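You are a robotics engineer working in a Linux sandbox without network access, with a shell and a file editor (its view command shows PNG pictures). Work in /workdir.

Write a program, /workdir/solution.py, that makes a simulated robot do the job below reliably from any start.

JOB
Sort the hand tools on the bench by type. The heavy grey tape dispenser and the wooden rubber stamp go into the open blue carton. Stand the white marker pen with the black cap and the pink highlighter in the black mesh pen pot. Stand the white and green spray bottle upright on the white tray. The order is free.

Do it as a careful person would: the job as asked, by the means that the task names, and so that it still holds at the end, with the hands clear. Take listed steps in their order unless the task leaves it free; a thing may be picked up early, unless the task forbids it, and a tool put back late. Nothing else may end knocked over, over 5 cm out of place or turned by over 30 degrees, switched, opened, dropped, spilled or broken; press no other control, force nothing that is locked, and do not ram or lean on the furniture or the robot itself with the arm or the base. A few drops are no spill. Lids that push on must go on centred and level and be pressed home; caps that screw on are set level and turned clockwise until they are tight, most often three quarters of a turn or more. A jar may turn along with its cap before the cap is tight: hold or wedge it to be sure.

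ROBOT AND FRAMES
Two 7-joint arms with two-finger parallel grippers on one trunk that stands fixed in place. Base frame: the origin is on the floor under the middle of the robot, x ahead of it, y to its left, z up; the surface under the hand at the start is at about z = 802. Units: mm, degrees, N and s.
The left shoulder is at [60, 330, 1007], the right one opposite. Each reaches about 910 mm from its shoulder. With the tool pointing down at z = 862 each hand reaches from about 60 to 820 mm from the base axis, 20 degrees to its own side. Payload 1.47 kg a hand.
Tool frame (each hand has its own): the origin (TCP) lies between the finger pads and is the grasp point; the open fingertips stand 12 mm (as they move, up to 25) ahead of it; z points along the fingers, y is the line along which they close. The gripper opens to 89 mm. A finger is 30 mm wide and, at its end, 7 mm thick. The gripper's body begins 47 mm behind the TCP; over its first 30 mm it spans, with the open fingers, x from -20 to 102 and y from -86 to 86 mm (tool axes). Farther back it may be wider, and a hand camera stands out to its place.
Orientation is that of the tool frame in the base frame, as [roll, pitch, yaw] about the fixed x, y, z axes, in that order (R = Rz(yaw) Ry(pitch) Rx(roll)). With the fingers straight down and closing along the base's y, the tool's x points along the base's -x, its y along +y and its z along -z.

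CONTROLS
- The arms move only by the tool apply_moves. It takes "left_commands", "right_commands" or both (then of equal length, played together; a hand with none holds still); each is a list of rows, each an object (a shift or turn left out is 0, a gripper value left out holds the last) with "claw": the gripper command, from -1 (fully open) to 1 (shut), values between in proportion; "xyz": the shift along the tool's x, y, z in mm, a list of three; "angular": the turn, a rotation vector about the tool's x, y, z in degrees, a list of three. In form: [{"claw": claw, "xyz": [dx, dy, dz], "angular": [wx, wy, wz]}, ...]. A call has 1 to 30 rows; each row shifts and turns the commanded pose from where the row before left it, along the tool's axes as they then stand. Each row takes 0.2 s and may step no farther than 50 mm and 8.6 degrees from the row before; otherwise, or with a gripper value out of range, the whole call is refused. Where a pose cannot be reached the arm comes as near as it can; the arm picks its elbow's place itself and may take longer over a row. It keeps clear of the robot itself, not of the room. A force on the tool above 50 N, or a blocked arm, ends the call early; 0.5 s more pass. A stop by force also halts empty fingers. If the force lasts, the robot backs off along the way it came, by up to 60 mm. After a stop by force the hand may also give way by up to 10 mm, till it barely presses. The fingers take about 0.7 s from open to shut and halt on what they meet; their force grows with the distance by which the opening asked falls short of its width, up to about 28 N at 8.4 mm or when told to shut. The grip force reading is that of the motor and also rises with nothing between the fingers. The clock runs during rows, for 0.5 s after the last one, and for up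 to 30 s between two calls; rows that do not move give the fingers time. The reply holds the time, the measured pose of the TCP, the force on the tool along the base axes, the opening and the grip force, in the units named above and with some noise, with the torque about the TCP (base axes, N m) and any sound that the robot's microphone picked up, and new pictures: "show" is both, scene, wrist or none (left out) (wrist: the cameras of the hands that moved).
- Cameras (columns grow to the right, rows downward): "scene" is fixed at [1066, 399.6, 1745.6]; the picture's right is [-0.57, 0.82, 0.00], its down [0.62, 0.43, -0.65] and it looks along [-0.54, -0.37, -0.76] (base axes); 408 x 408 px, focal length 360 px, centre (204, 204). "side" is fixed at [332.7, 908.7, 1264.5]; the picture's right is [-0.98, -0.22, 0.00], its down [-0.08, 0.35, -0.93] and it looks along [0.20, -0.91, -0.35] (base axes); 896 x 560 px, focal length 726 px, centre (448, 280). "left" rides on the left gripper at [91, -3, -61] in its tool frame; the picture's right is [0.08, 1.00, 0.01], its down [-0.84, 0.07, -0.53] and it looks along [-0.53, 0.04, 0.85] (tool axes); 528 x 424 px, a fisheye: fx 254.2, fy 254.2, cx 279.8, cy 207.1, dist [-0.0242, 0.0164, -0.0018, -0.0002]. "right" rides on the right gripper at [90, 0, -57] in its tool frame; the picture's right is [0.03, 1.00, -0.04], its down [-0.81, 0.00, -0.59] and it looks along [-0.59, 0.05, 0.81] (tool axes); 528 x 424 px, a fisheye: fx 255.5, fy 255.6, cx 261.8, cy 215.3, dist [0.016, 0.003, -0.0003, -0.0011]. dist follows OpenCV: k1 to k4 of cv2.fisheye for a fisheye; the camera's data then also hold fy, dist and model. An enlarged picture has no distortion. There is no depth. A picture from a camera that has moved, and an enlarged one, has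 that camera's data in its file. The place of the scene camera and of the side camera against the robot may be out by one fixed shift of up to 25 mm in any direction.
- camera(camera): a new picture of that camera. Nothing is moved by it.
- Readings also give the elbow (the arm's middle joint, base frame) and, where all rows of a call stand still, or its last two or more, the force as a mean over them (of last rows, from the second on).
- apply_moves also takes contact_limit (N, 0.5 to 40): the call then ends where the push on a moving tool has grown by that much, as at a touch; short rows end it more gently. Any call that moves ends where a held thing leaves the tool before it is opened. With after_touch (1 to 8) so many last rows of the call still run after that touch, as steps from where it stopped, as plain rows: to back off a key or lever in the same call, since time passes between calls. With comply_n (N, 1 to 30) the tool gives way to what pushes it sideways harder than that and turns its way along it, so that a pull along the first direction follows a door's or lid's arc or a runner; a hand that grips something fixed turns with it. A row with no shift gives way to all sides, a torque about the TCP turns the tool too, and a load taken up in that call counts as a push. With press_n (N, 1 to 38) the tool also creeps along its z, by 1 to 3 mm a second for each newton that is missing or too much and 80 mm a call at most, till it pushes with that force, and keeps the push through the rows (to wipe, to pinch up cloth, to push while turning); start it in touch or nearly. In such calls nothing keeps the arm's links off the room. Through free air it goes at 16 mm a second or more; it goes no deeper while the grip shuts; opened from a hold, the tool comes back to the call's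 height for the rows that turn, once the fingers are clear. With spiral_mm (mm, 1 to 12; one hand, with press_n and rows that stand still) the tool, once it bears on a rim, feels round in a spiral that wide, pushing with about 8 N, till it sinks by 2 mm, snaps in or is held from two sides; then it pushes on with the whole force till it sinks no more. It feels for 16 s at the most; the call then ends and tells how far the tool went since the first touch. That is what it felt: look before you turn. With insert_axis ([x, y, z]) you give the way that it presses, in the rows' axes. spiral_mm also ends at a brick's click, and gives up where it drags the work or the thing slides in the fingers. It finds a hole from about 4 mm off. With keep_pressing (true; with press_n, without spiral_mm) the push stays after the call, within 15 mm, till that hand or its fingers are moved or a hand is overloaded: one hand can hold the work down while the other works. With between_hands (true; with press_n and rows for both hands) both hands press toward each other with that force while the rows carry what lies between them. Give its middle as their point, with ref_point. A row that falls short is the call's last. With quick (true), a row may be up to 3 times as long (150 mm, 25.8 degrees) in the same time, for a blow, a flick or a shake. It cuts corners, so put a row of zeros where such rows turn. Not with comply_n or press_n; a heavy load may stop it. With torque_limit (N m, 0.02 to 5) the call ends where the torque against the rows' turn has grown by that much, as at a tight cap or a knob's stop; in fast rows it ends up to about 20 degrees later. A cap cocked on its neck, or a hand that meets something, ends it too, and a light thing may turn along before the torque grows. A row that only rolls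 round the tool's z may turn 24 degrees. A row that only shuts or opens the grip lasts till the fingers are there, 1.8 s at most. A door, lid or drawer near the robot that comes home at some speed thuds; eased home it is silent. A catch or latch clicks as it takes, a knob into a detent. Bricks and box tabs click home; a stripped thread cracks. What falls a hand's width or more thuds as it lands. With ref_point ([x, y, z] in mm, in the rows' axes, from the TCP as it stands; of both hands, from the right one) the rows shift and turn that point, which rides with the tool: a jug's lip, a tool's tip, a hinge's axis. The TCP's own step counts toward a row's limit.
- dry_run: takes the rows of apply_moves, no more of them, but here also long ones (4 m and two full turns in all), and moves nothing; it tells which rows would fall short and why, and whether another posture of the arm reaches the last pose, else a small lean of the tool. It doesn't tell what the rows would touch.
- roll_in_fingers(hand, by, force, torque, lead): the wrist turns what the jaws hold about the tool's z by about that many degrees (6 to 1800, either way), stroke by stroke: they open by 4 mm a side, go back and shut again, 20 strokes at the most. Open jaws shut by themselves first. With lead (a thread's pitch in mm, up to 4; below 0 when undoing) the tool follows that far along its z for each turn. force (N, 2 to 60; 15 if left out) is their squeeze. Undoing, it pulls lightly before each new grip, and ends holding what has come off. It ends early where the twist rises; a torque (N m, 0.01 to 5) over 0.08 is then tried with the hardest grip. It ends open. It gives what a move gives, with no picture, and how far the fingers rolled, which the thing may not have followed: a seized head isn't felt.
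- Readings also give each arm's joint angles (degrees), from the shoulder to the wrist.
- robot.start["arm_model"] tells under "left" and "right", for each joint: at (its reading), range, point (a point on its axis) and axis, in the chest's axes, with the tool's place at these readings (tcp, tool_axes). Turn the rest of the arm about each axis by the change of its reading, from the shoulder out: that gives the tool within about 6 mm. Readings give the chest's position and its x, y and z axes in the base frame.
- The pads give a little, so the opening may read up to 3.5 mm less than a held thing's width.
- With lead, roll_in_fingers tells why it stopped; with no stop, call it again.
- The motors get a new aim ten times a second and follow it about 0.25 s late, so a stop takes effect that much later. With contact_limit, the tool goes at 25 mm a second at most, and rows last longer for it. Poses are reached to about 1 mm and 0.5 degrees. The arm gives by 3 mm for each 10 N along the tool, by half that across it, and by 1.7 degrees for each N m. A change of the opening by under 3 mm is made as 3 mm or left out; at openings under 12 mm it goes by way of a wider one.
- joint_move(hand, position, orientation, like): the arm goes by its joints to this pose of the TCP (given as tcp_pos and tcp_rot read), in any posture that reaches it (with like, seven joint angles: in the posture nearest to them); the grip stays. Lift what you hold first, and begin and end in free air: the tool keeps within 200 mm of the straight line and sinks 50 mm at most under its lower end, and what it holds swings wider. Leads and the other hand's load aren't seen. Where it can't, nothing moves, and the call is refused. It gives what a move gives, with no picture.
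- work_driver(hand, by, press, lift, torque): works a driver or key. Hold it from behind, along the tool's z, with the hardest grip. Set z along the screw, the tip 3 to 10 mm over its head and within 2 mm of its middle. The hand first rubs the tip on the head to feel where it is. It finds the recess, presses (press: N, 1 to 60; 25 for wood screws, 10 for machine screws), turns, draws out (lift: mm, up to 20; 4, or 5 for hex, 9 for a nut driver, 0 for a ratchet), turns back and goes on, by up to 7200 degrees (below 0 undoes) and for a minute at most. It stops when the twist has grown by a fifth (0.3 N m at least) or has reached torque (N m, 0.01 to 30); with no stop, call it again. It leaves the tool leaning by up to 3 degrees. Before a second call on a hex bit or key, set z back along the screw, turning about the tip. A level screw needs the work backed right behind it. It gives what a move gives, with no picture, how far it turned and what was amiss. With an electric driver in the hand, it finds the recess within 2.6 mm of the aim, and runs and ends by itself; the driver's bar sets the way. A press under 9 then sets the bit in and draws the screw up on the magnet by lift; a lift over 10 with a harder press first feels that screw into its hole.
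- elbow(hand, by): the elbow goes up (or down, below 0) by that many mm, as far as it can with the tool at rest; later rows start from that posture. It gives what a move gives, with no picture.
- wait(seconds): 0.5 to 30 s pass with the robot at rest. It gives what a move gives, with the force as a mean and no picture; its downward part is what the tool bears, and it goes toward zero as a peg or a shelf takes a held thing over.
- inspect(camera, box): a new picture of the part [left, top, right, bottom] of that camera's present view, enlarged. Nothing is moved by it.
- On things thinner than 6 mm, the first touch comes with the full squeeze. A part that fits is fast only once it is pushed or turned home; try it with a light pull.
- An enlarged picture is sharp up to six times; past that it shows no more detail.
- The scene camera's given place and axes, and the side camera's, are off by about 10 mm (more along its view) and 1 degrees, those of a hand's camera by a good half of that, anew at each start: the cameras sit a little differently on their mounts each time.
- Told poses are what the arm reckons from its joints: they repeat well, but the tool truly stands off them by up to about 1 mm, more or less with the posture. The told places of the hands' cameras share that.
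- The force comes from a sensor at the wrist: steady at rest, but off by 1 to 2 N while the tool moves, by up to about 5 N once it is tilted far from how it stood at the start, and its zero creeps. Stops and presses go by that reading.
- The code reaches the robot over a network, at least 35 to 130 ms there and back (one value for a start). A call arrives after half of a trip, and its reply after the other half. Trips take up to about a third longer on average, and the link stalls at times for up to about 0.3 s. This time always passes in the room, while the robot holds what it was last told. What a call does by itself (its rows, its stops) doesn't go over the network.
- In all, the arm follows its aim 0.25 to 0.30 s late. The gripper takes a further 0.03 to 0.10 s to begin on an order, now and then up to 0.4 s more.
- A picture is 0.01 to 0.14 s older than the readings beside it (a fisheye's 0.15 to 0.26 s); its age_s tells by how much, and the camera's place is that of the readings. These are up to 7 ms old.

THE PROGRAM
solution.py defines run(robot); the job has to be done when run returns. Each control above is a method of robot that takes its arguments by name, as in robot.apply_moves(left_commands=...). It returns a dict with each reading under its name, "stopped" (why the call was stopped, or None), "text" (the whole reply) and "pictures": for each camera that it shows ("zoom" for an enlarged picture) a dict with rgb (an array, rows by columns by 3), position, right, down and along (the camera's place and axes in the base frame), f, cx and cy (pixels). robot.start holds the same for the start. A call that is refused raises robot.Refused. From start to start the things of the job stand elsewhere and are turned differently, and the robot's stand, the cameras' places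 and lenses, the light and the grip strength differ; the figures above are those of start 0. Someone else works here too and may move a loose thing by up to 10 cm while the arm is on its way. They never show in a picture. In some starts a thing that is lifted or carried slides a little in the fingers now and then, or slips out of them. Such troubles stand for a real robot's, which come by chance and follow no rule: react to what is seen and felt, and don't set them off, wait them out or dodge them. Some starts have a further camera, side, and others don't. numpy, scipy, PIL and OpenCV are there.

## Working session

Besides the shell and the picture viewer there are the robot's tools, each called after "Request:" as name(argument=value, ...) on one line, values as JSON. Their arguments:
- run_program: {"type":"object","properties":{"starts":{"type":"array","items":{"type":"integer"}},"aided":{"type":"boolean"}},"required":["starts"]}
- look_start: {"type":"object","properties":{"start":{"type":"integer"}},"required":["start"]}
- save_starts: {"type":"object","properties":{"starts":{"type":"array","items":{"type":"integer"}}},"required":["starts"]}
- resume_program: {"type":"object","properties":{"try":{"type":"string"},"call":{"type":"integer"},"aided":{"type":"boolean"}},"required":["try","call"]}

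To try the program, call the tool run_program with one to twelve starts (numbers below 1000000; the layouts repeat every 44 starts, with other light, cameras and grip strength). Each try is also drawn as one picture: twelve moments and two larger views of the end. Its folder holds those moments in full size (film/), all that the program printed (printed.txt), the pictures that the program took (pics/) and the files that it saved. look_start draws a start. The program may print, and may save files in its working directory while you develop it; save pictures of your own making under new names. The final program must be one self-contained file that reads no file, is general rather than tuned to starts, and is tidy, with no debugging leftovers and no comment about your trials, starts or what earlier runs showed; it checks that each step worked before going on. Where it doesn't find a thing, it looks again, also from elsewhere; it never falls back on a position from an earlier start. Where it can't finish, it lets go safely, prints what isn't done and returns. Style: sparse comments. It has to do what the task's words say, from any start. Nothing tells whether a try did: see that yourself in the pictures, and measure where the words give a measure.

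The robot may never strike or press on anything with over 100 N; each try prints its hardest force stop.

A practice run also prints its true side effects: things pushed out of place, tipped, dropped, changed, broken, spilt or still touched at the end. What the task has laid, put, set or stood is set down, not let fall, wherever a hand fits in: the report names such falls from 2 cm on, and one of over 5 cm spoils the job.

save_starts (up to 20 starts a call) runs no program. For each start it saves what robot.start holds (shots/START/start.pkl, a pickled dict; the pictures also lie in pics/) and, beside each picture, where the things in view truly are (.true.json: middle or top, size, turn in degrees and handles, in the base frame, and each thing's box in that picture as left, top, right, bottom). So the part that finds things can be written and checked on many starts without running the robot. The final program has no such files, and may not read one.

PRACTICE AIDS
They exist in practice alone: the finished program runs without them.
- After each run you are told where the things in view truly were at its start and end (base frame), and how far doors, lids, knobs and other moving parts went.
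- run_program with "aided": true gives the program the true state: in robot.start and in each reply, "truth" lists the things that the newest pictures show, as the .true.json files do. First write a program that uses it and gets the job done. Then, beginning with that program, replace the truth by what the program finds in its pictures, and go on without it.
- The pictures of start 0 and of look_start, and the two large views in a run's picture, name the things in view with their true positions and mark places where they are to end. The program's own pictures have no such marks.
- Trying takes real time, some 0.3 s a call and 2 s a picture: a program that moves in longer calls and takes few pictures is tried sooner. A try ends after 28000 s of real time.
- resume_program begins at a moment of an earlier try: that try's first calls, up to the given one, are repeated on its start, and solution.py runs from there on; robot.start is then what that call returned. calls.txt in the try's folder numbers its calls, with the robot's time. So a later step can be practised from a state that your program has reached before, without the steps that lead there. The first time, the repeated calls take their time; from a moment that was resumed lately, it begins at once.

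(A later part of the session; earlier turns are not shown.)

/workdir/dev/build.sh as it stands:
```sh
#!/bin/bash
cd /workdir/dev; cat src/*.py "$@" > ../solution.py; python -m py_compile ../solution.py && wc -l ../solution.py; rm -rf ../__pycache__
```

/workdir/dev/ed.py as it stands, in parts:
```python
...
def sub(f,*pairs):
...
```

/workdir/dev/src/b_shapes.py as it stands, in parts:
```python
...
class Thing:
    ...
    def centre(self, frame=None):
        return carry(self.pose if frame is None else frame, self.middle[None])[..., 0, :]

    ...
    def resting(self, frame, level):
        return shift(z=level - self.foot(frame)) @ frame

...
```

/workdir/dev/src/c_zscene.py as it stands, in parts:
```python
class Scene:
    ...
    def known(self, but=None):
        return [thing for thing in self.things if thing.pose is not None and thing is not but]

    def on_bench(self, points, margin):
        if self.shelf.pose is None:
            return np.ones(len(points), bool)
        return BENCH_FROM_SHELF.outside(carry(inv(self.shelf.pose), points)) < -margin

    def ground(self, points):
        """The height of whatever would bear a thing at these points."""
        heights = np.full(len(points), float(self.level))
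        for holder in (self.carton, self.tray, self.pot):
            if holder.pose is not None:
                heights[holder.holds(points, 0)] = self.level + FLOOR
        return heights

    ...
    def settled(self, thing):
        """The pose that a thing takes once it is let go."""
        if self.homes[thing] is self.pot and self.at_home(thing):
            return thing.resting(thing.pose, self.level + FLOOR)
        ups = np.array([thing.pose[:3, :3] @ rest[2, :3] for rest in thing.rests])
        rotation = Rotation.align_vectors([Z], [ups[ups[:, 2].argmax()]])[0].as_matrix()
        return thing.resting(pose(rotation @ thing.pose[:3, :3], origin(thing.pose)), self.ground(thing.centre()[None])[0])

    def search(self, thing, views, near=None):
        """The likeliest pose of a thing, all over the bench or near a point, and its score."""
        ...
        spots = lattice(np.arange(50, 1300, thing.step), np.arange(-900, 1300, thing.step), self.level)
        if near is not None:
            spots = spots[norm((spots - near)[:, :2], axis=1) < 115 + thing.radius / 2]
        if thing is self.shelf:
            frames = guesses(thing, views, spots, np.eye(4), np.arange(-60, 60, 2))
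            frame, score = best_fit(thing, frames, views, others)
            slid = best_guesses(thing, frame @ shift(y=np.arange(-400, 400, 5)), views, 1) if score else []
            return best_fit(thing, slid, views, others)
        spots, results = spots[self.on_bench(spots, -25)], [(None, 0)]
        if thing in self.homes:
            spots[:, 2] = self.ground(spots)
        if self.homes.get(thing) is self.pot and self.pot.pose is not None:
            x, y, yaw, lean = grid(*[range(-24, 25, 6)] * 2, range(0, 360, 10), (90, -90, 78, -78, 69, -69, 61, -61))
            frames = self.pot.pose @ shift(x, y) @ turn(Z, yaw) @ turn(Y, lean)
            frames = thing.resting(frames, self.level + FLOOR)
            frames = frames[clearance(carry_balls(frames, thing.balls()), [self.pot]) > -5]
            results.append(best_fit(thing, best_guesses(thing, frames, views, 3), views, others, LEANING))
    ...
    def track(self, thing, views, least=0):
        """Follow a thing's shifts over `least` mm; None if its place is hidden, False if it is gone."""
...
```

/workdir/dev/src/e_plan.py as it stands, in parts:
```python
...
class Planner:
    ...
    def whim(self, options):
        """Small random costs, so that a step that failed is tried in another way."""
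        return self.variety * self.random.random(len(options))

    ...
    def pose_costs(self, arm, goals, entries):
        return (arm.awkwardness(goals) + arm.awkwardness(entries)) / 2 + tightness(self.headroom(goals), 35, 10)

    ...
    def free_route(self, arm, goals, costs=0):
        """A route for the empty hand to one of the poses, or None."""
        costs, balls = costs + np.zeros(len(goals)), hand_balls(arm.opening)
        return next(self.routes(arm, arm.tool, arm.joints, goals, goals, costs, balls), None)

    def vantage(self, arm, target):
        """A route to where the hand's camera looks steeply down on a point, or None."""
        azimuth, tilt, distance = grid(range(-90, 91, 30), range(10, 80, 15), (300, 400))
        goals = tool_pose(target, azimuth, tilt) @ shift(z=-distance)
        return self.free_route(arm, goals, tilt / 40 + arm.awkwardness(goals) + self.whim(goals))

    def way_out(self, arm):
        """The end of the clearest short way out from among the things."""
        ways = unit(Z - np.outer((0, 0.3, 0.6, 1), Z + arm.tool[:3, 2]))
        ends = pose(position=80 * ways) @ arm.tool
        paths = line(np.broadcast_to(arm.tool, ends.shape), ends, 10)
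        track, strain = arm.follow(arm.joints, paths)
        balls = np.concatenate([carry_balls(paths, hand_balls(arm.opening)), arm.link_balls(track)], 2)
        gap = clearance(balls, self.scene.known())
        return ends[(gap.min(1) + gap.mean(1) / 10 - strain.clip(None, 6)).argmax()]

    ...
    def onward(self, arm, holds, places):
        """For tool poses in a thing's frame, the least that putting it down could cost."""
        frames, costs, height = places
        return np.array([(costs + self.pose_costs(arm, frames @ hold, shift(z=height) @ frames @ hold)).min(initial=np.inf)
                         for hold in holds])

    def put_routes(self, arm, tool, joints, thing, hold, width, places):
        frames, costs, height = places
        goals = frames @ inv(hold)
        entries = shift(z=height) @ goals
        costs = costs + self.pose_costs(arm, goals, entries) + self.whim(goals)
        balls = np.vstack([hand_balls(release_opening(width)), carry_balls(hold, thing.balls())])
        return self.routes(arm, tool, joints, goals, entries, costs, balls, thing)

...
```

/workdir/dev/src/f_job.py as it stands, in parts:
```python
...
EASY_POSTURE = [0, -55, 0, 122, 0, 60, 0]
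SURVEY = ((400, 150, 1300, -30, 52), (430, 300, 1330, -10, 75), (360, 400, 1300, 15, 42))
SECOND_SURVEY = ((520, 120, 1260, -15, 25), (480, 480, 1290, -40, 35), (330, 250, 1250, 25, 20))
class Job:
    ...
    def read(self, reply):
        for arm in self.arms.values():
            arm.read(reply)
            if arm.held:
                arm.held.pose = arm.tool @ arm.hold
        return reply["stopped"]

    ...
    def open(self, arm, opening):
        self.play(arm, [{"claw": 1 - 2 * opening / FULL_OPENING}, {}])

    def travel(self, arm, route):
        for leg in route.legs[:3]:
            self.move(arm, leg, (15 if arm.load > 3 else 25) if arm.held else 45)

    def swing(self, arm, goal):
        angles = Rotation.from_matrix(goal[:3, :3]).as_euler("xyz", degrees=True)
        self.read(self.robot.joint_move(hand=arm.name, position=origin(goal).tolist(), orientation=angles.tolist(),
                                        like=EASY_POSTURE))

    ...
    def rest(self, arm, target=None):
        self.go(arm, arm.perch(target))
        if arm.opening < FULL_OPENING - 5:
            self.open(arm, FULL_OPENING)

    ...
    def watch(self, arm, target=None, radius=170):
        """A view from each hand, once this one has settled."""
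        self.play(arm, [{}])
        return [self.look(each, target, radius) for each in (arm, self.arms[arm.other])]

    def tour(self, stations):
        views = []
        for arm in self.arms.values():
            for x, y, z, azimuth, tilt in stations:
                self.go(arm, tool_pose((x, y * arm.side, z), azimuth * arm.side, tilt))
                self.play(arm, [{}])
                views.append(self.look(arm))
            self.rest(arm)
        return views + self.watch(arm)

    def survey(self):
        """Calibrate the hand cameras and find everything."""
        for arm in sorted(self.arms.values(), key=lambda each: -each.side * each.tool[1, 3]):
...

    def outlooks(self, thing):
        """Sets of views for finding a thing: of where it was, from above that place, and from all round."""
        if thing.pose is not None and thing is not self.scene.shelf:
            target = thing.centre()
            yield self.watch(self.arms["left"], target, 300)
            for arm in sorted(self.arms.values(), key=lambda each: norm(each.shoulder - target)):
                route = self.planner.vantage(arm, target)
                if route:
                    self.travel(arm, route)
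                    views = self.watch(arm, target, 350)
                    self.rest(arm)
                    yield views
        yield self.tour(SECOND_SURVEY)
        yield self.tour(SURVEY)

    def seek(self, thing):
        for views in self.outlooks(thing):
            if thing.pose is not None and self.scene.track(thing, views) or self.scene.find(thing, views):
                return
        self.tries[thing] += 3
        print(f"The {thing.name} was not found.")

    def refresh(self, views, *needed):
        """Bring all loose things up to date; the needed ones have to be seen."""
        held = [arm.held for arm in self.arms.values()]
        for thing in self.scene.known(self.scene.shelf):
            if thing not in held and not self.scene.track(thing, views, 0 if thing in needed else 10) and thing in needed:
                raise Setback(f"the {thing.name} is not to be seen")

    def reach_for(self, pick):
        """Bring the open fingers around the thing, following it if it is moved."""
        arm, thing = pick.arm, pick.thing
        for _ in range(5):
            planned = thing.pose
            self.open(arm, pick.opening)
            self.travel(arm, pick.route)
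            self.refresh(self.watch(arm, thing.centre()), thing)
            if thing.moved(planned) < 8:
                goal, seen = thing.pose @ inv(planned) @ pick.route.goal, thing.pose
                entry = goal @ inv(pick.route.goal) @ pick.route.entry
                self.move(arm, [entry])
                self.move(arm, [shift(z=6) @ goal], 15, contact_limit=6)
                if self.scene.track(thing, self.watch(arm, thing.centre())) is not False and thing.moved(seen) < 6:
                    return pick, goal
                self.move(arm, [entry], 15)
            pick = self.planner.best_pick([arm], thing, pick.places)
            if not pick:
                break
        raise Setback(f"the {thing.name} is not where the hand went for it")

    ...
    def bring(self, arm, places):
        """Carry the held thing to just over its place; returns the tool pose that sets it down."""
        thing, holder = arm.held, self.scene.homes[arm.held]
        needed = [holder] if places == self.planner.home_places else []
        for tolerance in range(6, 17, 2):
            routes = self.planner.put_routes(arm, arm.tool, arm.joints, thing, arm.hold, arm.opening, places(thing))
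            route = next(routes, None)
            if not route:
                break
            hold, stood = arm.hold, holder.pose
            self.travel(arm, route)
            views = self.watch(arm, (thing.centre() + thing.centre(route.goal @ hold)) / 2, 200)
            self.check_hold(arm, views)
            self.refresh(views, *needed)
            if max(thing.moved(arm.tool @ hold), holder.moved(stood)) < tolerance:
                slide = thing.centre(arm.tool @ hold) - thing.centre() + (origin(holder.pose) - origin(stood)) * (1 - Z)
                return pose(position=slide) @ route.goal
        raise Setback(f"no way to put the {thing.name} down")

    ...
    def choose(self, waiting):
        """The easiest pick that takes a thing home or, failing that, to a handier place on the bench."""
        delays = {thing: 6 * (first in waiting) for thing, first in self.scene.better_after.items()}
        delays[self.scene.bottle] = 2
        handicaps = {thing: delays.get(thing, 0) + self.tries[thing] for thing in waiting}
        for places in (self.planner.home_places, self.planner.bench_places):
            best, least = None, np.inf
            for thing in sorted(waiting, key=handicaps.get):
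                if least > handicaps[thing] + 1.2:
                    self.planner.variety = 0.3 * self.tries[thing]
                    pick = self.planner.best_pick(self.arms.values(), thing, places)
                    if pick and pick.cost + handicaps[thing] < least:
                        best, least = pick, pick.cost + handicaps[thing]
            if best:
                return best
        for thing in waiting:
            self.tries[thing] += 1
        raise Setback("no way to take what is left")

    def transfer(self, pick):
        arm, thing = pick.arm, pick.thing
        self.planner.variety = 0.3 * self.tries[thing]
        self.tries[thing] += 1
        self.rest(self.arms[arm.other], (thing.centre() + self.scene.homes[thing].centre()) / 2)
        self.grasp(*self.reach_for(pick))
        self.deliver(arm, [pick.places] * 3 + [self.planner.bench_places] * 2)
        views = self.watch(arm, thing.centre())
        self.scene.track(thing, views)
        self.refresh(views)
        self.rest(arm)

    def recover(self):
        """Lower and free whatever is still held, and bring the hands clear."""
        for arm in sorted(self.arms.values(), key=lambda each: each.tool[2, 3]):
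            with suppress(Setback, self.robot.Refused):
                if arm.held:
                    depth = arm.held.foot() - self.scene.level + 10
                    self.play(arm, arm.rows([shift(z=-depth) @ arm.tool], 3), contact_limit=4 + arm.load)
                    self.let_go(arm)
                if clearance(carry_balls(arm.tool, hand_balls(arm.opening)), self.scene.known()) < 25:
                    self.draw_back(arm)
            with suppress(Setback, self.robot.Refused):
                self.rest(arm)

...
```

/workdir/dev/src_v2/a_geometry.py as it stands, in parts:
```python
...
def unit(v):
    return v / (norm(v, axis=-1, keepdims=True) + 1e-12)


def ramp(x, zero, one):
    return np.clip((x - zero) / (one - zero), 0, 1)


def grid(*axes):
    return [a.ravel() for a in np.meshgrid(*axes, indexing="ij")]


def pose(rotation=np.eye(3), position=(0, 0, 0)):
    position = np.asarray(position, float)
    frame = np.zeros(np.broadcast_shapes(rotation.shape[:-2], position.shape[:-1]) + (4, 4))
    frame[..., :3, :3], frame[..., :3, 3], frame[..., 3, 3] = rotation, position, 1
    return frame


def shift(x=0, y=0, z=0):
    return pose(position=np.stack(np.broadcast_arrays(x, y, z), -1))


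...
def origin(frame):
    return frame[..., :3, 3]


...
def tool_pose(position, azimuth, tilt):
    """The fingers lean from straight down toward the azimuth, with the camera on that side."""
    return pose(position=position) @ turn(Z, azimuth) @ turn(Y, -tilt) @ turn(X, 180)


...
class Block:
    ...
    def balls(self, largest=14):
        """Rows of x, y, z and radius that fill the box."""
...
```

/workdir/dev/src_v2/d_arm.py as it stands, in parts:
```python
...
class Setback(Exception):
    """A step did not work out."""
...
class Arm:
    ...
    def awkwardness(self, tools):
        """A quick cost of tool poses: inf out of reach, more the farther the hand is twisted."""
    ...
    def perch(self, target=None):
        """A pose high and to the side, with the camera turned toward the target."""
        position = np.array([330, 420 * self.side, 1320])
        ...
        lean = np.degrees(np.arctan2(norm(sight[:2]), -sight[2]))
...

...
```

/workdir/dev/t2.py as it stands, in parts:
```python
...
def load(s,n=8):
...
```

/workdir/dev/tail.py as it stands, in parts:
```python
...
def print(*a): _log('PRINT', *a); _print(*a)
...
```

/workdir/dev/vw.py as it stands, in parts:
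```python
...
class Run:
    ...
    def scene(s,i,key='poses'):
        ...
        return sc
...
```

```bash
cd /workdir/dev; cat vw.py; grep -h ' joint ' ../runs/*/log.txt | cut -c1-120 | head; grep -l REFUSED ../runs/*/log.txt; python vw.py 143 34 35
```

```text
import pickle,time,sys,glob
for f in sorted(glob.glob('/workdir/dev/src/*.py')): exec(compile(open(f).read(),f,'exec'))
np.set_printoptions(precision=1,suppress=True,linewidth=200)
NM={'carton':'display carton','tray':'weighing tray'}
def mont(ims,n,s=None):
    ims=[cv2.resize(i,(s,s),interpolation=cv2.INTER_AREA) if s else i for i in ims]
    ims+= [ims[0]*0]*(-len(ims)%n); return np.vstack([np.hstack(ims[i:i+n]) for i in range(0,len(ims),n)])[:,:,::-1]
class Run:
    def __init__(s,name):
        s.dir=sorted(glob.glob(f'/workdir/runs/{name}' if '_' in str(name) else f'/workdir/runs/*_start{name}'))[-1]
        s.V,s.C,s.S=pickle.load(open(s.dir+'/d.pkl','rb'))
    def view(s,i):
        d=s.V[i]; F=d['told']
        v=View(dict(rgb=cv2.imdecode(d['jpg'],1),f=d['f'],cx=d['c'][0],cy=d['c'][1],right=F[:3,0],down=F[:3,1],along=F[:3,2],position=F[:3,3]),d['hand'],d['blocks'],d['balls'])
        v.mount(s.C[v.hand][0]); v.balance(s.C[v.hand][1]); return v
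    def scene(s,i,key='poses'):
        while key not in s.V[i]: i+=1
        sc=Scene(); sc.level=s.V[i].get('level',800)
        for t in sc.things: t.pose=s.V[i][key][t.name]
        return sc
    def truth(s,i,t):
        u=s.V[i]['truth'].get(NM.get(t.name,t.name))
        if not u or u.get('tilt',0)>3: return None
        F=turn(Z,u['yaw']); c=u['centre'] if 'centre' in u else np.array(u['top'])+[0,0,8]
        return pose(position=c-t.centre(F))@F
def draw(v,things,label='',k=2):
    im=cv2.resize(v.rgb,None,fx=k,fy=k,interpolation=cv2.INTER_CUBIC)
    im=cv2.convertScaleAbs(im,alpha=min(2,200/np.percentile(im,97)))
    for t in things:
        for c,P,N,L in visible_outline(t,t.pose,v,[o for o in things if o is not t]):
            for u in v.project(P): cv2.circle(im,tuple((u*k+k/2).astype(int)),2,(255,255,0),-1)
    cv2.drawContours(im,cv2.findContours(cv2.resize(v.clear,None,fx=k,fy=k),cv2.RETR_LIST,cv2.CHAIN_APPROX_SIMPLE)[0],-1,(255,0,0),1)
    cv2.putText(im,str(label),(10,50),0,1.6,(0,255,255),3)
    return im
if __name__=='__main__':
    R=Run(sys.argv[1]); ids=list(map(int,sys.argv[2:])); n=min(len(ids),3 if len(ids) in(5,6,9) else 4)
    cv2.imwrite('/workdir/dev/a.png',mont([draw(R.view(i),R.scene(i).known(),i) for i in ids],n,min(600,1600//n)))
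      > l 9.10 joint 0  [ 299.8  250.3 1290.1] q [  91  -37  -30   82  -23  128 -128] F [-0.2 -0.3 -0.1] [0.02, -0.03, 0
      > l 533.00 joint 0  [ 329.6  250.5 1249.4] q [  1 -41  14 108  -3  96  37] F [-0.3  0.  -0.1] [0.02, -0.04, -0.01]
      > l 169.40 joint 0  [ 330.1  420.1 1319.3] q [ 11 -64 -24 123   9  67 -36] F [ 0.3 -0.1 -0.2] [0.0, 0.0, 0.0] w 73
      > r 532.40 joint 0  [ 329.7 -419.4 1319.9] q [-23 -52 -16 121  37  79 -58] F [ 0.1  2.4 -1. ] [-0.13, -0.1, -0.29]
      > r 428.00 joint 0  [ 329.3 -420.1 1320.5] q [-47 -48  -8 119  51  92 -69] F [-0.6  2.7 -1.1] [-0.14, -0.17, -0.34
      > l 207.20 joint 0  [ 329.3  420.3 1320. ] q [ 11 -64 -24 123  10  67 -36] F [ 0.   0.2 -0.2] [-0.01, -0.04, -0.03
      > l 209.50 joint 0  [ 329.7  419.8 1320.4] q [ 11 -64 -24 123  10  67 -35] F [ 0.   0.6 -0.2] [-0.18, -0.04, -0.15
      > l 297.30 joint 0  [ 329.5  420.4 1319.3] q [ 11 -64 -24 123  10  67 -36] F [-0.7  0.4 -0.4] [-0.06, -0.1, -0.02]
      > r 332.00 joint 0  [ 330.  -420.6 1319.6] q [ 11 -64 -24 123  10  67 -36] F [ 0.1 -1.5  1.2] [0.05, 0.16, 0.2] w 
      > r 635.50 joint 0  [ 330.  -419.4 1317.9] q [ 11 -64 -24 124  10  67 -36] F [ 0.5  0.9 -7.3] [-0.22, 0.08, -0.1] 
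../runs/009_start1/log.txt
../runs/013_start18/log.txt
../runs/017_start144/log.txt
```

View /workdir/dev/a.png

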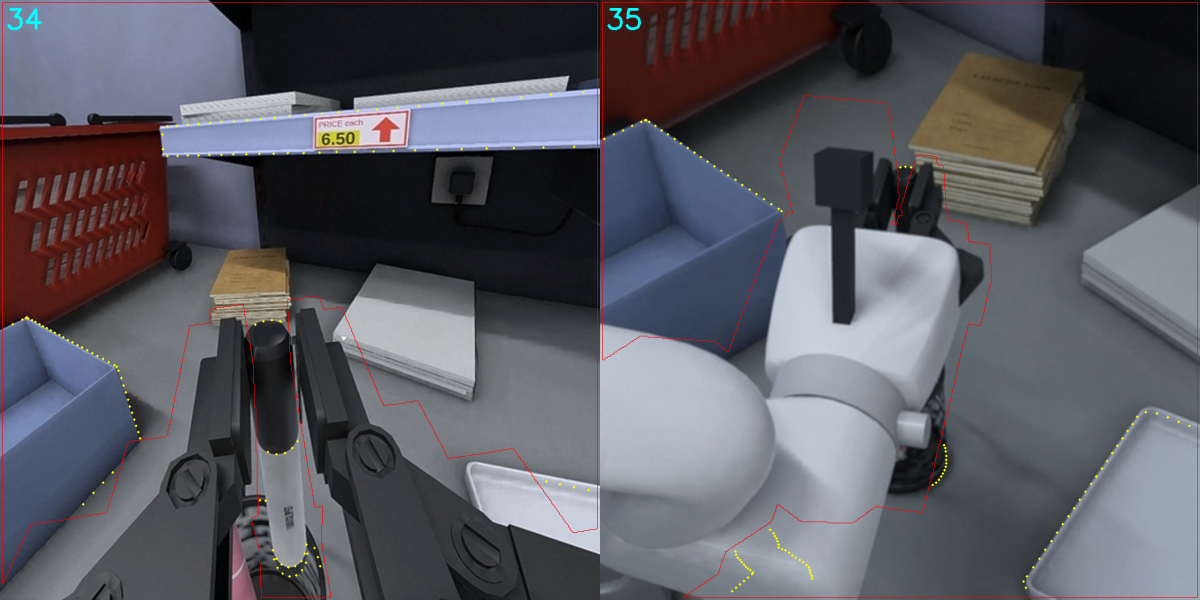

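```bash
cd /workdir/runs; ls | sed 's/_start.*//' | uniq -c | tr '\n' ';'; echo; for r in $(ls | sed 's/_start.*//' | uniq); do d=$(ls -d ${r}_* | head -1); echo "$r inj=$(grep -c '_DROP\|inject' $d/solution.py) $(cat ${r}_*/printed.txt | grep -o 'the [a-z ]* slipped' | sort | uniq -c | tr -s ' ' | tr '\n' ';')"; done; cat ../dev/x2.py | head -30; grep -B4 -A3 'spray bottle slipped' */log.txt | grep -E 'stopped|rack spray|RACK spray' | cut -c1-200
```

```text
      1 004;      1 005;      6 006;      1 007;      1 008;      1 009;      6 010;      6 011;     12 012;      8 013;     12 014;      2 015;     12 016;     12 017;
004 inj=0 
005 inj=0 
006 inj=0 
007 inj=0 
008 inj=0 
009 inj=0 
010 inj=0  1 the spray bottle slipped;
011 inj=0  3 the highlighter slipped;
012 inj=0  3 the highlighter slipped; 2 the marker pen slipped; 1 the rubber stamp slipped;
013 inj=0  9 the highlighter slipped; 10 the marker pen slipped; 8 the rubber stamp slipped; 6 the spray bottle slipped; 9 the tape dispenser slipped;
014 inj=0  1 the rubber stamp slipped;
015 inj=0 
016 inj=0  1 the highlighter slipped; 2 the marker pen slipped; 1 the rubber stamp slipped; 1 the tape dispenser slipped;
017 inj=0  4 the highlighter slipped; 5 the marker pen slipped; 1 the rubber stamp slipped; 1 the spray bottle slipped; 1 the tape dispenser slipped;

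# ======== dev only: let go of things on purpose to exercise the recovery code
_rng = [None]; _dropped = set()
_TIP = 0.6
_travel = Job.travel
def _drop_travel(s, arm, route):
    if _rng[0] is None: _rng[0] = np.random.default_rng(int(abs(s.robot.start['left_tcp_pos'][0]) * 10))
    rng, t = _rng[0], arm.held
    if not t or t in _dropped: return _travel(s, arm, route)
    _dropped.add(t)
    path = np.concatenate(route.legs[:3]); n = rng.integers(5, len(path))
    if t is s.scene.bottle and rng.random() < _TIP:
        for _ in range(50):
            n = rng.integers(6, 20); an = rng.random() * 360; F = path[n] @ arm.hold; d = turn(Z, an)[:3, 0]
            pts = origin(F) + np.outer([60, 120, 180, 240, 300], d)
            if s.scene.on_bench(pts, 60).all() and clearance(np.c_[pts, [70] * 5], [s.scene.pot, s.scene.carton]) > 0 and pts[2, 0] < 760: break
        s.move(arm, path[:n + 1], 20)
        P = pose(position=origin(t.pose))
        s.play(arm, arm.rows([shift(z=-10) @ P @ turn(np.cross(Z, d), 32) @ inv(P) @ arm.tool], 20)); rows = []
    else:
        rows = arm.rows(path[:n + 1], 15 if arm.load > 3 else 25)
    k = max(0, len(rows) - 5); s.play(arm, rows[:k]); rows = rows[k:] + [{} for _ in range(4)]
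    rows[0]['claw'] = -1 if t is s.scene.bottle else max(-1, 1 - 2 * (arm.opening + 25) / 89)
    _log('PRINT DROP', t.name, n, 'height', float(t.foot() - s.scene.level))
    s.play(arm, rows + [{'claw': 1}, {}, {}])
    raise Setback('drop did not happen')
Job.travel = _drop_travel
010_start14/log.txt-      > r 88.90 apply 17  [ 512.  -494.6 1126.4] q [-104  -53   68  107   16   71   54] F [ 0.6 -0.1 -0.2] [0.01, 0.11, -0.07] w 0.00 16.90 stopped in row 4 (right hand): the held 
013_start8/log.txt-      > l 259.20 apply 6  [ 453.6   10.7 1108.8] q [ 64 -26 -21 149  20  -7   2] F [0.1 0.1 0.1] [-0.01, 0.02, -0.03] w 0.00 20.10 stopped in row 6 (left hand): the held thing left 
017_start142/log.txt-      > r 166.80 apply 20  [ 616.4 -116.2 1149.6] q [ 19  10 -13  85  41  74 -78] F [ 0.5 -0.1 -0.1] [0.03, 0.05, 0.05] w 0.00 18.50 stopped in row 7 (right hand): the held thing 
```

```bash
cd /workdir/runs; cat 017_start141/printed.txt | tail -5; python - <<'E'
import glob,re
for f in sorted(glob.glob('/workdir/runs/01[0-2467]*/log.txt')):
    L=open(f).read().split('\n')
    for i,l in enumerate(L):
        m=re.search('the (.*) slipped',l)
        if m:
            s=[x for x in L[max(0,i-4):i] if 'stopped' in x]
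            g=[j for j in range(i) if 'GRASPED' in L[j]]
            again=any(x.startswith('PICK '+m[1]) for x in L[i:])
            print(f.split('/')[3],m[1],'repicked' if again else 'NOT REPICKED', re.sub(r'q \[.*?stopped','',s[-1])[8:75] if s else L[i-1][:60])
E
```

```text
Setback: the marker pen slipped out of the fingers
010_start14 spray bottle NOT REPICKED r 88.90 apply 17  [ 512.  -494.6 1126.4]  in row 4 (right hand): th
011_start14 highlighter repicked r 757.70 apply 7  [556.6 -39.5 861.7]  in row 7 (right hand): the h
011_start14 highlighter NOT REPICKED r 799.10 apply 6 20 [599.5  19.6 844.2]  in row 5 (right hand): the
011_start23 highlighter repicked l 494.10 apply 7  [ 496.7 -142.2  864.9]  in row 7 (left hand): the
012_start12 rubber stamp repicked l 148.60 apply 7  [590.9  -4.7 977.5]  in row 7 (left hand): the he
012_start12 marker pen repicked r 254.40 apply 6 20 [ 478.5 -195.2  843.7]  in row 5 (right hand): 
012_start4 highlighter NOT REPICKED r 243.70 apply 10 5.20 [684.2 -96.8 935.6]  in row 10 (right hand):
012_start6 highlighter NOT REPICKED l 95.80 apply 16  [ 736.6  203.3 1036.5]  in row 16 (left hand): th
012_start6 marker pen repicked l 316.20 apply 15  [ 466.6   34.5 1162. ]  in row 15 (left hand): t
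012_start9 highlighter repicked l 157.80 apply 6 20 [615.2 -42.1 861.3]  in row 6 (left hand): the 
016_start132 rubber stamp repicked l 223.20 apply 22  [ 524.8 -158.   928.2]  in row 5 (left hand): th
016_start134 marker pen repicked l 294.30 apply 16  [598.5 -31.  994.2]  in row 8 (left hand): the h
016_start139 tape dispenser repicked l 92.50 apply 24  [504.4 481.4 943.5]  in row 9 (left hand): the he
016_start146 marker pen repicked r 216.10 apply 20  [ 569.7 -206.7  920.9]  in row 7 (right hand): t
016_start169 highlighter NOT REPICKED l 100.30 apply 10 5.35 [ 577.1   88.5 1011.3]  in row 4 (left hand)
017_start141 marker pen repicked l 273.70 apply 6 20 [428.5 -82.1 859.2]  in row 5 (left hand): the 
017_start142 spray bottle repicked r 166.80 apply 20  [ 616.4 -116.2 1149.6]  in row 7 (right hand): t
017_start142 highlighter repicked l 572.60 apply 18  [614.3  13.1 907.5]  in row 4 (left hand): the h
017_start143 highlighter repicked r 89.10 apply 6 20 [ 625.9 -142.7  860.5]  in row 6 (right hand): t
017_start143 highlighter NOT REPICKED r 151.20 apply 10 5.20 [710.4   6.3 987.5]  in row 6 (right hand): 
017_start143 marker pen repicked l 224.00 apply 11  [510.9 690.1 978. ]  in row 6 (left hand): the h
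017_start143 tape dispenser repicked l 277.30 apply 26  [535.6 113.  904. ]  in row 7 (left hand): the h
017_start143 marker pen repicked l 541.00 apply 9  [553.9 613.5 987.9]  in row 7 (left hand): the he
017_start143 marker pen repicked l 594.00 apply 9  [ 554.8  615.  1022.7]  in row 9 (left hand): the
017_start148 marker pen repicked l 372.60 apply 19  [604.1  60.7 948.7]  in row 7 (left hand): the h
017_start149 highlighter repicked r 93.80 apply 6 20 [417.1  51.3 862.6]  in row 6 (right hand): the 
017_start149 rubber stamp repicked l 524.00 apply 19  [564.6  59.6 942.6]  in row 4 (left hand): the h
```

```bash
cd /workdir/runs; grep -n -i 'left the tool\|held' 016_start169/calls.txt | head -3 | cut -c1-250; awk 'NR>=78 && NR<=96' 016_start169/calls.txt | cut -c1-140; printf 'def run(robot):\n    robot.wait(seconds=2)\n' > ../solution.py
```

```text
78 121.2 s apply_moves
79 124.4 s apply_moves
80 125.7 s apply_moves
81 126.5 s apply_moves
82 126.6 s inspect
83 126.7 s inspect
84 128.0 s apply_moves
85 131.7 s apply_moves
86 132.5 s apply_moves
87 132.6 s inspect
88 132.7 s inspect
89 134.4 s apply_moves
90 135.4 s apply_moves
91 137.7 s apply_moves
92 140.4 s apply_moves
93 141.5 s apply_moves
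94 142.3 s apply_moves
95 142.4 s inspect
96 142.5 s inspect
```

Request:
resume_program(try="016_start169", call=76)

```text
start 169: the program ran to its end; ended at 121 s after 1 calls; force stops 0; side effects: none; picture: runs/018_start169/film.png
truly, at the start (base frame, mm): tape dispenser middle [536.0, 438.0, 845.0], turned -97.0 degrees; display carton middle [809.0, 188.0, 864.0], turned -32.0 degrees; rubber stamp middle [458.0, -116.0, 848.0], turned 75.0 degrees; spray bottle middle [410.0, -340.0, 944.0], turned 50.0 degrees; weighing tray top [801.0, -127.0, 812.0], turned -175.0 degrees; marker pen middle [531.0, -200.0, 818.0], turned -132.0 degrees; pen pot middle [577.0, 80.0, 858.0], turned -156.0 degrees; highlighter middle [565.0, -65.0, 817.0], turned 48.0 degrees; spray bottle trigger middle [386.0, -368.0, 1034.0], turned to -0.0 degrees (shut 0.0, open 20.0)
truly, at the end (base frame, mm): tape dispenser middle [536.0, 438.0, 845.0], turned -97.0 degrees; display carton middle [809.0, 188.0, 864.0], turned -32.0 degrees; rubber stamp middle [458.0, -116.0, 848.0], turned 75.0 degrees; spray bottle middle [410.0, -340.0, 944.0], turned 50.0 degrees; weighing tray top [801.0, -127.0, 812.0], turned -175.0 degrees; marker pen middle [531.0, -200.0, 818.0], turned -132.0 degrees; pen pot middle [577.0, 80.0, 858.0], turned -156.0 degrees; highlighter middle [574.0, 91.0, 874.0], turned -95.0 degrees; spray bottle trigger middle [386.0, -368.0, 1034.0], turned to -0.0 degrees (shut 0.0, open 20.0)
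truly, parts that move: spray bottle trigger turns from 0 (shut) to 20 (open) degrees: -0 at the start, -0 to -0 on the way, -0 at the end
```

```bash
cd /workdir/dev; ./build.sh tail.py; python - <<'E'
import glob,re,pickle,numpy as np
S=pickle.load(open('/workdir/runs/017_start144/d.pkl','rb'))[2]; print(S['arm_model']['left']['range'])
n=0;bad=[]
for f in sorted(glob.glob('/workdir/runs/01[267]*/log.txt')):
    q={}; last=None
    for l in open(f):
        m=re.match(r'\s+> (l|r) .* q \[(.*?)\]',l)
        if m: q[m[1]]=np.array(m[2].split(),int); last='m'
        if l.startswith('PICK') and last=='m':
            last='p'
            for h,v in q.items():
                n+=1
                if v[5]<15 or abs(v[2])>100 or abs(v[0])>100 or abs(v[4])>110 or abs(v[6])>150: bad.append((f.split('/')[3],h,v))
print(n,len(bad)); seen=set()
for b in bad:
    if b[:2] not in seen: seen.add(b[:2]); print(*b)
E
grep -h '^PICK' ../runs/01[67]*/log.txt | awk '{n[$2]++; if ($0 ~ /None/) k[$2]++} END {for (i in n) print i, n[i], k[i]+0}'; cat p4.py | head -40
```

```text
1666 ../solution.py
[[-175.0, 175.0], [-116.0, 118.0], [-175.0, 175.0], [-3.0, 181.0], [-175.0, 175.0], [-95.0, 178.0], [-175.0, 175.0]]
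408 54
012_start11 r [-156   69  154  123   -4   67  -24]
012_start16 l [-127   82  157  122  -33   76    0]
012_start33 l [-113  -49   12  115   78  132  -86]
016_start129 r [-119  -70   94   70   67   84   18]
016_start132 r [  13  -30  -38   89 -154  -77  130]
016_start132 l [-152   71  154  123   -8   67  -22]
016_start135 l [-154   70  154  123   -6   67  -22]
016_start135 r [  11  -29  -38   88 -153  -78  129]
016_start146 l [-150   72  154  123  -10   68  -19]
017_start143 r [-140   76  154  122  -21   70  -11]
017_start144 r [  11  -30  -38   88 -153  -78  129]
017_start144 l [-145   74  154  123  -16   69  -14]
017_start147 r [-137   78  155  122  -24   71   -8]
017_start148 l [-150   72  154  123  -10   67  -19]
017_start149 l [  12  -30  -38   88 -154  -77  130]
tape 71 5
highlighter 46 1
marker 57 0
spray 42 12
rubber 50 19
from p1 import *
arms,sc,P=setup(2); b=sc.bottle
for t in sc.things:
    if t is not b and t is not sc.tray: t.pose=None
sc.tray.pose=shift(750,250,sc.level)
rest=int(sys.argv[1])
for x,y in ((500,-400),(620,-250),(750,-300),(680,-50)):
    o=f'{x},{y}: '
    for h in range(0,360,45):
        b.pose=b.resting(shift(x,y)@turn(Z,h+90)@b.rests[rest],sc.level)
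        sc.tray.pose=shift(750,250 if y<-100 else -450 if h<180 else 300,sc.level)
        k=P.best_pick(arms.values(),b,P.home_places)
        if k: o+=f'{h}:{k.cost:.1f}{k.arm.name[0]}t{tilt(k.route.goal):.0f} '
        else:
            n=[r for a in arms.values() for g in b.grips for r in P.picks(a,b,g,12,P.home_places(b))]
            o+=f'{h}:NONE{sorted({int(round(tilt(r[-1].goal))) for r in n})} '
    print(o,flush=True)
```

```bash
cd /workdir/dev; python - <<'E'
import glob,re,numpy as np
for f in sorted(glob.glob('/workdir/runs/0*/log.txt')):
    q={};t=0
    for l in open(f):
        m=re.match(r'\s+> (l|r) ([\d.]+) (\w+).* q \[(.*?)\]',l)
        if m:
            if m[3]=='joint': print(f.split('/')[3],m[1],q.get(m[1]),'->',m[4],round(float(m[2])-t,1),l.split(' w ')[1][:90].strip())
            q[m[1]]=m[4];t=float(m[2])
        if l.startswith('REFUSED'): print(f.split('/')[3],'REF',q,l[:80].strip())
E
grep -n -A12 'def rest' src_v1/f_job.py; cat p1.py | head -40; cat ed.py
```

```text
009_start1 REF {'l': '-26 -26  11 104   5 101  38', 'r': '  39   -6  -62  133  102  114 -123'} REFUSED joint_move it found no way there; nothing moved
010_start14 l -37 -11  -4  94  -1  98 139 ->   91  -37  -30   82  -23  128 -128 6.0 88.90 0.00
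010_start14 l -113   42  124   83  -17   90  -36 ->   1 -41  14 108  -3  96  37 3.0 88.50 0.20
010_start2 l  -3  50  44  20 -36 115  43 ->  11 -64 -24 123   9  67 -36 3.0 73.60 0.00
010_start2 r  76  31 -60  84  -3  27  36 -> -23 -52 -16 121  37  79 -58 2.7 31.60 0.10
011_start2 r  124   20 -126   94   21   90  -31 -> -47 -48  -8 119  51  92 -69 4.4 31.60 0.00
012_start37 l  27  56 -54  21  37  88  19 ->  11 -64 -24 123  10  67 -36 3.1 73.60 0.00
012_start5 l  77  47 -71  81 -48  52  97 ->  11 -64 -24 123  10  67 -35 3.4 31.60 0.00
013_start15 l  38  63  26  21  15  59 -39 ->  11 -64 -24 123  10  67 -36 3.3 16.10 0.10
013_start18 REF {'r': ' -43   64   93   30  107  -76 -162', 'l': '-114   88  151  115  -24   81  -18'} REFUSED joint_move it found no way there; nothing moved
013_start18 REF {'r': ' -42   64   92   29  107  -76 -162', 'l': '-129   81  156  121  -32   75   -1'} REFUSED joint_move it found no way there; nothing moved
013_start18 r  -42   64   98   29  102  -78 -162 ->  11 -64 -24 123  10  67 -36 4.9 39.50 0.10
013_start19 r 133 -66 -94  80 -48  12 -19 ->  11 -64 -24 124  10  67 -36 3.1 47.60 0.10
013_start21 r -143  -50  128   25   56   98  -44 ->  10 -64 -24 123  10  67 -36 3.8 15.80 0.10
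013_start21 l    0  -22  -44   93 -132  -86  106 -> -34 -37 -20 113  55 103 -83 7.4 88.80 0.10
015_start122 r  90  53 -77  86 -72  31 122 ->  11 -64 -24 123  10  68 -35 3.9 36.00 0.10
016_start133 r 103  47 -78  85 -31  26  81 ->  10 -64 -24 123  10  67 -36 3.8 32.80 0.10
016_start134 l  159  -31 -130   53  -32   88   17 ->  10 -64 -24 123  10  67 -36 3.8 73.60 0.10
016_start157 r  36  34 -48  81 135  36  66 ->  11 -64 -24 123  10  67 -36 3.2 48.00 0.10
017_start143 l  13  51 -54  22  41 112  33 ->  11 -64 -24 123  10  68 -36 3.0 73.60 0.00
017_start144 REF {'l': '-101   60  160   91  134  -86 -169', 'r': '  19  -30  -48   91 -145  -79  117'} REFUSED joint_move it found no way there; nothing moved
017_start144 REF {'l': '-101   60  160   91  134  -86 -169', 'r': '   8  -29  -38   89 -150  -78  127'} REFUSED joint_move it found no way there; nothing moved
017_start144 l -101   60  160   91  134  -86 -168 ->  75 -58 -38  80 165 -82 154 7.2 88.80 0.00
017_start145 r  98  69 -92  83  -7  15  76 ->  11 -64 -24 123   9  67 -36 3.8 32.50 0.00
017_start147 l  169  -48 -137   22  -24   96  -27 ->  11 -64 -24 123   9  68 -36 3.9 73.70 0.10
017_start147 l  110   75 -103  114   41   18   31 ->  11 -64 -24 123   9  67 -36 4.7 36.10 0.10
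72:    def rest(self, arm, target=None):
73-        self.go(arm, arm.perch(target))
74-        if arm.opening < FULL_OPENING - 5:
75-            self.open(arm, FULL_OPENING)
76-
77-    def look(self, arm, target=None, radius=170):
78-        box = arm.window(target, radius)
79-        picture = self.robot.inspect(camera=arm.name, box=box)["pictures"]["zoom"]
80-        other = self.arms[arm.other]
81-        balls = np.vstack([each.link_balls(each.joints) for each in (arm, other)])
82-        view = View(picture, arm.name, arm.outlines(camera=False) + other.outlines(camera=True), balls)
83-        view.mount(arm.correction)
84-        if arm.grey is not None:
import pickle,time,sys,tr
for f in 'a_geometry b_shapes c_vision c_zscene d_arm e_plan f_job'.split(): exec(compile(open(f'src/{f}.py').read(),f'src/{f}.py','exec'))
np.set_printoptions(precision=0,suppress=True,linewidth=200)
NM={'carton':'display carton','tray':'weighing tray'}
class Sc(Scene):
    def __init__(s,n):
        super().__init__(); s.carton,s.shelf,s.tray,s.pot,s.bottle,s.dispenser,s.stamp,s.hl,s.marker=s.things
        T=tr.truth(n); s.level=T['pen pot']['foot_top_z'][0]
        for t in s.things:
            u=T.get(NM.get(t.name,t.name))
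            if u: t.pose=t.resting(pose(position=u.get('centre',u.get('top')))@turn(Z,u['yaw']),s.level)
    def known(s,but=None): return [t for t in s.things if t is not but and t.pose is not None]
def setup(n):
    S=tr.start(n); arms={h:Arm(S,h) for h in('left','right')}
    for a in arms.values():
        q=np.array([[0,-50,0,122,0,60,0.]]); F=a.forward(q)[0]; a.tool=a.perch(); tr_,st=a.follow(q[0],line(F,a.tool[None],20)); a.joints=tr_[0,-1]
    sc=Sc(n); return arms,sc,Planner(arms,sc)
def tilt(F): return np.degrees(np.arccos(-F[2,2].clip(-1,1)))*np.sign(F[2,0]+1e-6)
if __name__=='__main__':
  for n in map(int,sys.argv[2:]):
    arms,sc,P=setup(n); out=f'{n:2d} '; J=Job.__new__(Job); J.arms,J.scene,J.planner,J.tries=arms,sc,P,dict.fromkeys(sc.things,0)
    import os
    if os.environ.get("REV"): sc.better_after={sc.hl:sc.marker,sc.dispenser:sc.stamp}
    waiting=list(sc.homes); t0=time.time(); b0=sc.bottle.pose
    while waiting:
        try: k=J.choose(waiting)
        except (Setback,ValueError): out+=f'NONE {[t.name for t in waiting]}'; break
        t=k.thing; h=sc.homes[t]; waiting.remove(t)
        hold=inv(k.route.goal)@t.pose; r=next(P.put_routes(k.arm,k.hoist[-1]@k.route.goal,k.route.joints,t,hold,k.grip.width,P.home_places(t))); t.pose=r.goal@hold
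        out+=f'| {t.name.split()[-1][:3]} {k.arm.name[0]}{[g is k.grip for g in t.grips].index(True)} {k.cost:.1f} '+f'H{t.foot(r.legs[1]@hold).max()-sc.level:.0f} g{clearance(carry_balls(r.legs[1]@hold,t.balls()),sc.known(t)).min():.0f} '
        if h is sc.pot: t.pose=t.resting(h.pose@turn(Z,n*47)@turn(Y,62),sc.level+3)
    out+=f'{time.time()-t0:.0f}s  fallen:'
    rng=np.random.default_rng(n); b=sc.bottle
    for _ in range(int(sys.argv[1])):
        for _ in range(200):
            u=rng.random(); b.pose=b.resting(pose(position=origin(b0)*u+origin(sc.tray.pose)*(1-u))@turn(Z,rng.random()*360)@b.rests[rng.integers(1,5)],sc.level)
            if clearance(carry_balls(b.pose,b.balls()),[sc.tray])<0: b.pose=shift(z=19)@b.pose
            if clearance(carry_balls(b.pose,b.balls()),sc.known(b))>-1 and b.centre()[0]>400: break
        k=P.best_pick(arms.values(),b,P.home_places); out+=f' {k.cost:.1f}' if k else f' NONE{carry(b.pose,205*Z[None])[0,:2]}{heading(b.pose[:3,2]):.0f}'
    print(out,flush=True)
import glob
def sub(f,*pairs):
    p=glob.glob(f'/workdir/dev/src/{f}*')[0] if '.' not in f else f; s=open(p).read()
    for a,b in zip(pairs[::2],pairs[1::2]):
        if isinstance(a,tuple):
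            i=s.index(a[0]); j=s.index(a[1],i+1) if a[1] else len(s); s=s[:i]+b+s[j:]
        else:
            assert s.count(a)==1,(s.count(a),a); s=s.replace(a,b)
    open(p,'w').write(s)
```

```bash
cd /workdir/dev; cp -r src src_v3; python - <<'E'
from ed import sub
sub('e_plan',
('    def vantage(','    def way_out('),
'''    def vantage(self, arm, target):
        """A route to where the hand's camera looks down on a point, past the other arm, or None."""
        azimuth, tilt, distance = grid(range(-120, 121, 30), range(10, 80, 15), (300, 400, 500))
        goals = tool_pose(target, azimuth, tilt) @ shift(z=-distance)
        sights, other = unit(origin(goals @ arm.camera) - target), self.arms[arm.other].balls()
        past = (norm(np.cross(sights[:, None], other[:, :3] - target), axis=2) - other[:, 3]).min(1)
        costs = tilt / 40 + distance / 300 + 4 * ramp(past, 50, -30)
        return self.free_route(arm, goals, costs + arm.awkwardness(goals) + self.whim(goals))

''',
('        return np.array([(costs + self.pose_costs(arm, frames @ hold','    def put_routes'),
'''        entries = shift(z=height) @ frames
        totals = (costs + self.pose_costs(arm, frames @ hold, entries @ hold) for hold in holds)
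        return np.array([total.min(initial=np.inf) for total in totals])

''')
sub('c_zscene',
'''        return thing.resting(pose(rotation @ thing.pose[:3, :3], origin(thing.pose)), self.ground(thing.centre()[None])[0])
''','''        upright = pose(rotation @ thing.pose[:3, :3], origin(thing.pose))
        return thing.resting(upright, self.ground(thing.centre()[None])[0])
''',
'spots[self.on_bench(spots, -25)]','spots[self.on_bench(spots, -130 if thing is self.bottle else -25)]')
sub('f_job',
('    def outlooks(','    def seek('),
'''    def glance(self, arm, target, radius):
        """Views of a place from a clear spot above it; none if the arm can't get to one."""
        route, views = self.planner.vantage(arm, target), []
        if route:
            self.travel(arm, route)
            views = self.watch(arm, target, radius)
            self.rest(arm, target)
        return views

    def outlooks(self, thing):
        """Sets of views for finding a thing: of where it was, from above that place, and from all round."""
        if thing.pose is not None and thing is not self.scene.shelf:
            target = thing.centre()
            yield self.watch(self.arms["left"], target, 300)
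            for arm in sorted(self.arms.values(), key=lambda each: norm(each.shoulder - target)):
                yield self.glance(arm, target, 350)
        yield self.tour(SECOND_SURVEY)
        yield self.tour(SURVEY)

''',
'for views in self.outlooks(thing):','for views in filter(None, self.outlooks(thing)):',
('    def refresh(','    def reach_for('),
'''    def refresh(self, views, but=None):
        """Follow the loose things that these views show."""
        skipped = [but] + [arm.held for arm in self.arms.values()]
        for thing in self.scene.known(self.scene.shelf):
            if thing not in skipped:
                self.scene.track(thing, views, 10)

    def confirm(self, arm, thing, views):
        """Make sure where a thing is; if this arm hides it, the other one looks from elsewhere."""
        if not (self.scene.track(thing, views)
                or self.scene.track(thing, self.glance(self.arms[arm.other], thing.centre(), 220))):
            raise Setback(f"the {thing.name} is not to be seen")

''',
'''            self.refresh(self.watch(arm, thing.centre()), thing)
''','''            views = self.watch(arm, thing.centre())
            self.refresh(views, thing)
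            self.confirm(arm, thing, views)
''',
'''        needed = [holder] if places == self.planner.home_places else []
''','''        homeward = places == self.planner.home_places
''',
'''            self.refresh(views, *needed)
''','''            self.refresh(views, holder if homeward else None)
            if homeward:
                self.confirm(arm, holder, views)
''',
'delays[self.scene.bottle] = 2','delays[self.scene.bottle] = 4',
'''        self.rest(self.arms[arm.other], (thing.centre() + self.scene.homes[thing].centre()) / 2)
''','''        with suppress(self.robot.Refused):
            self.rest(self.arms[arm.other], (thing.centre() + self.scene.homes[thing].centre()) / 2)
''',
'''                self.rest(arm)

    def undone''','''                self.rest(arm)
                if abs(arm.joints - EASY_POSTURE).max() > 110:
                    self.swing(arm, arm.perch())

    def undone''',
'"""Lower and free whatever is still held, and bring the hands clear."""','"""Lower and free whatever is still held, bring the hands clear and untwist the arms."""')
E
./build.sh tail.py; awk 'length>120 {print FILENAME": "FNR}' src/*; cat src/a_geometry.py | head -30
```

```text
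1688 ../solution.py
"""Sort the bench: dispenser and stamp into the carton, pens into the pot, bottle onto the tray.

Poses are 4 x 4 matrices, or stacks of them, in the base frame; units are mm, degrees and N.
"""
import heapq
from contextlib import suppress
from dataclasses import dataclass, field
from itertools import combinations
from typing import Callable

import cv2
import numpy as np
from numpy.linalg import inv, norm
from scipy.spatial import ConvexHull
from scipy.spatial.distance import cdist
from scipy.spatial.transform import Rotation

X, Y, Z = np.eye(3)


# ---------------------------------------------------------------- geometry

def unit(v):
    return v / (norm(v, axis=-1, keepdims=True) + 1e-12)


def ramp(x, zero, one):
    return np.clip((x - zero) / (one - zero), 0, 1)
```

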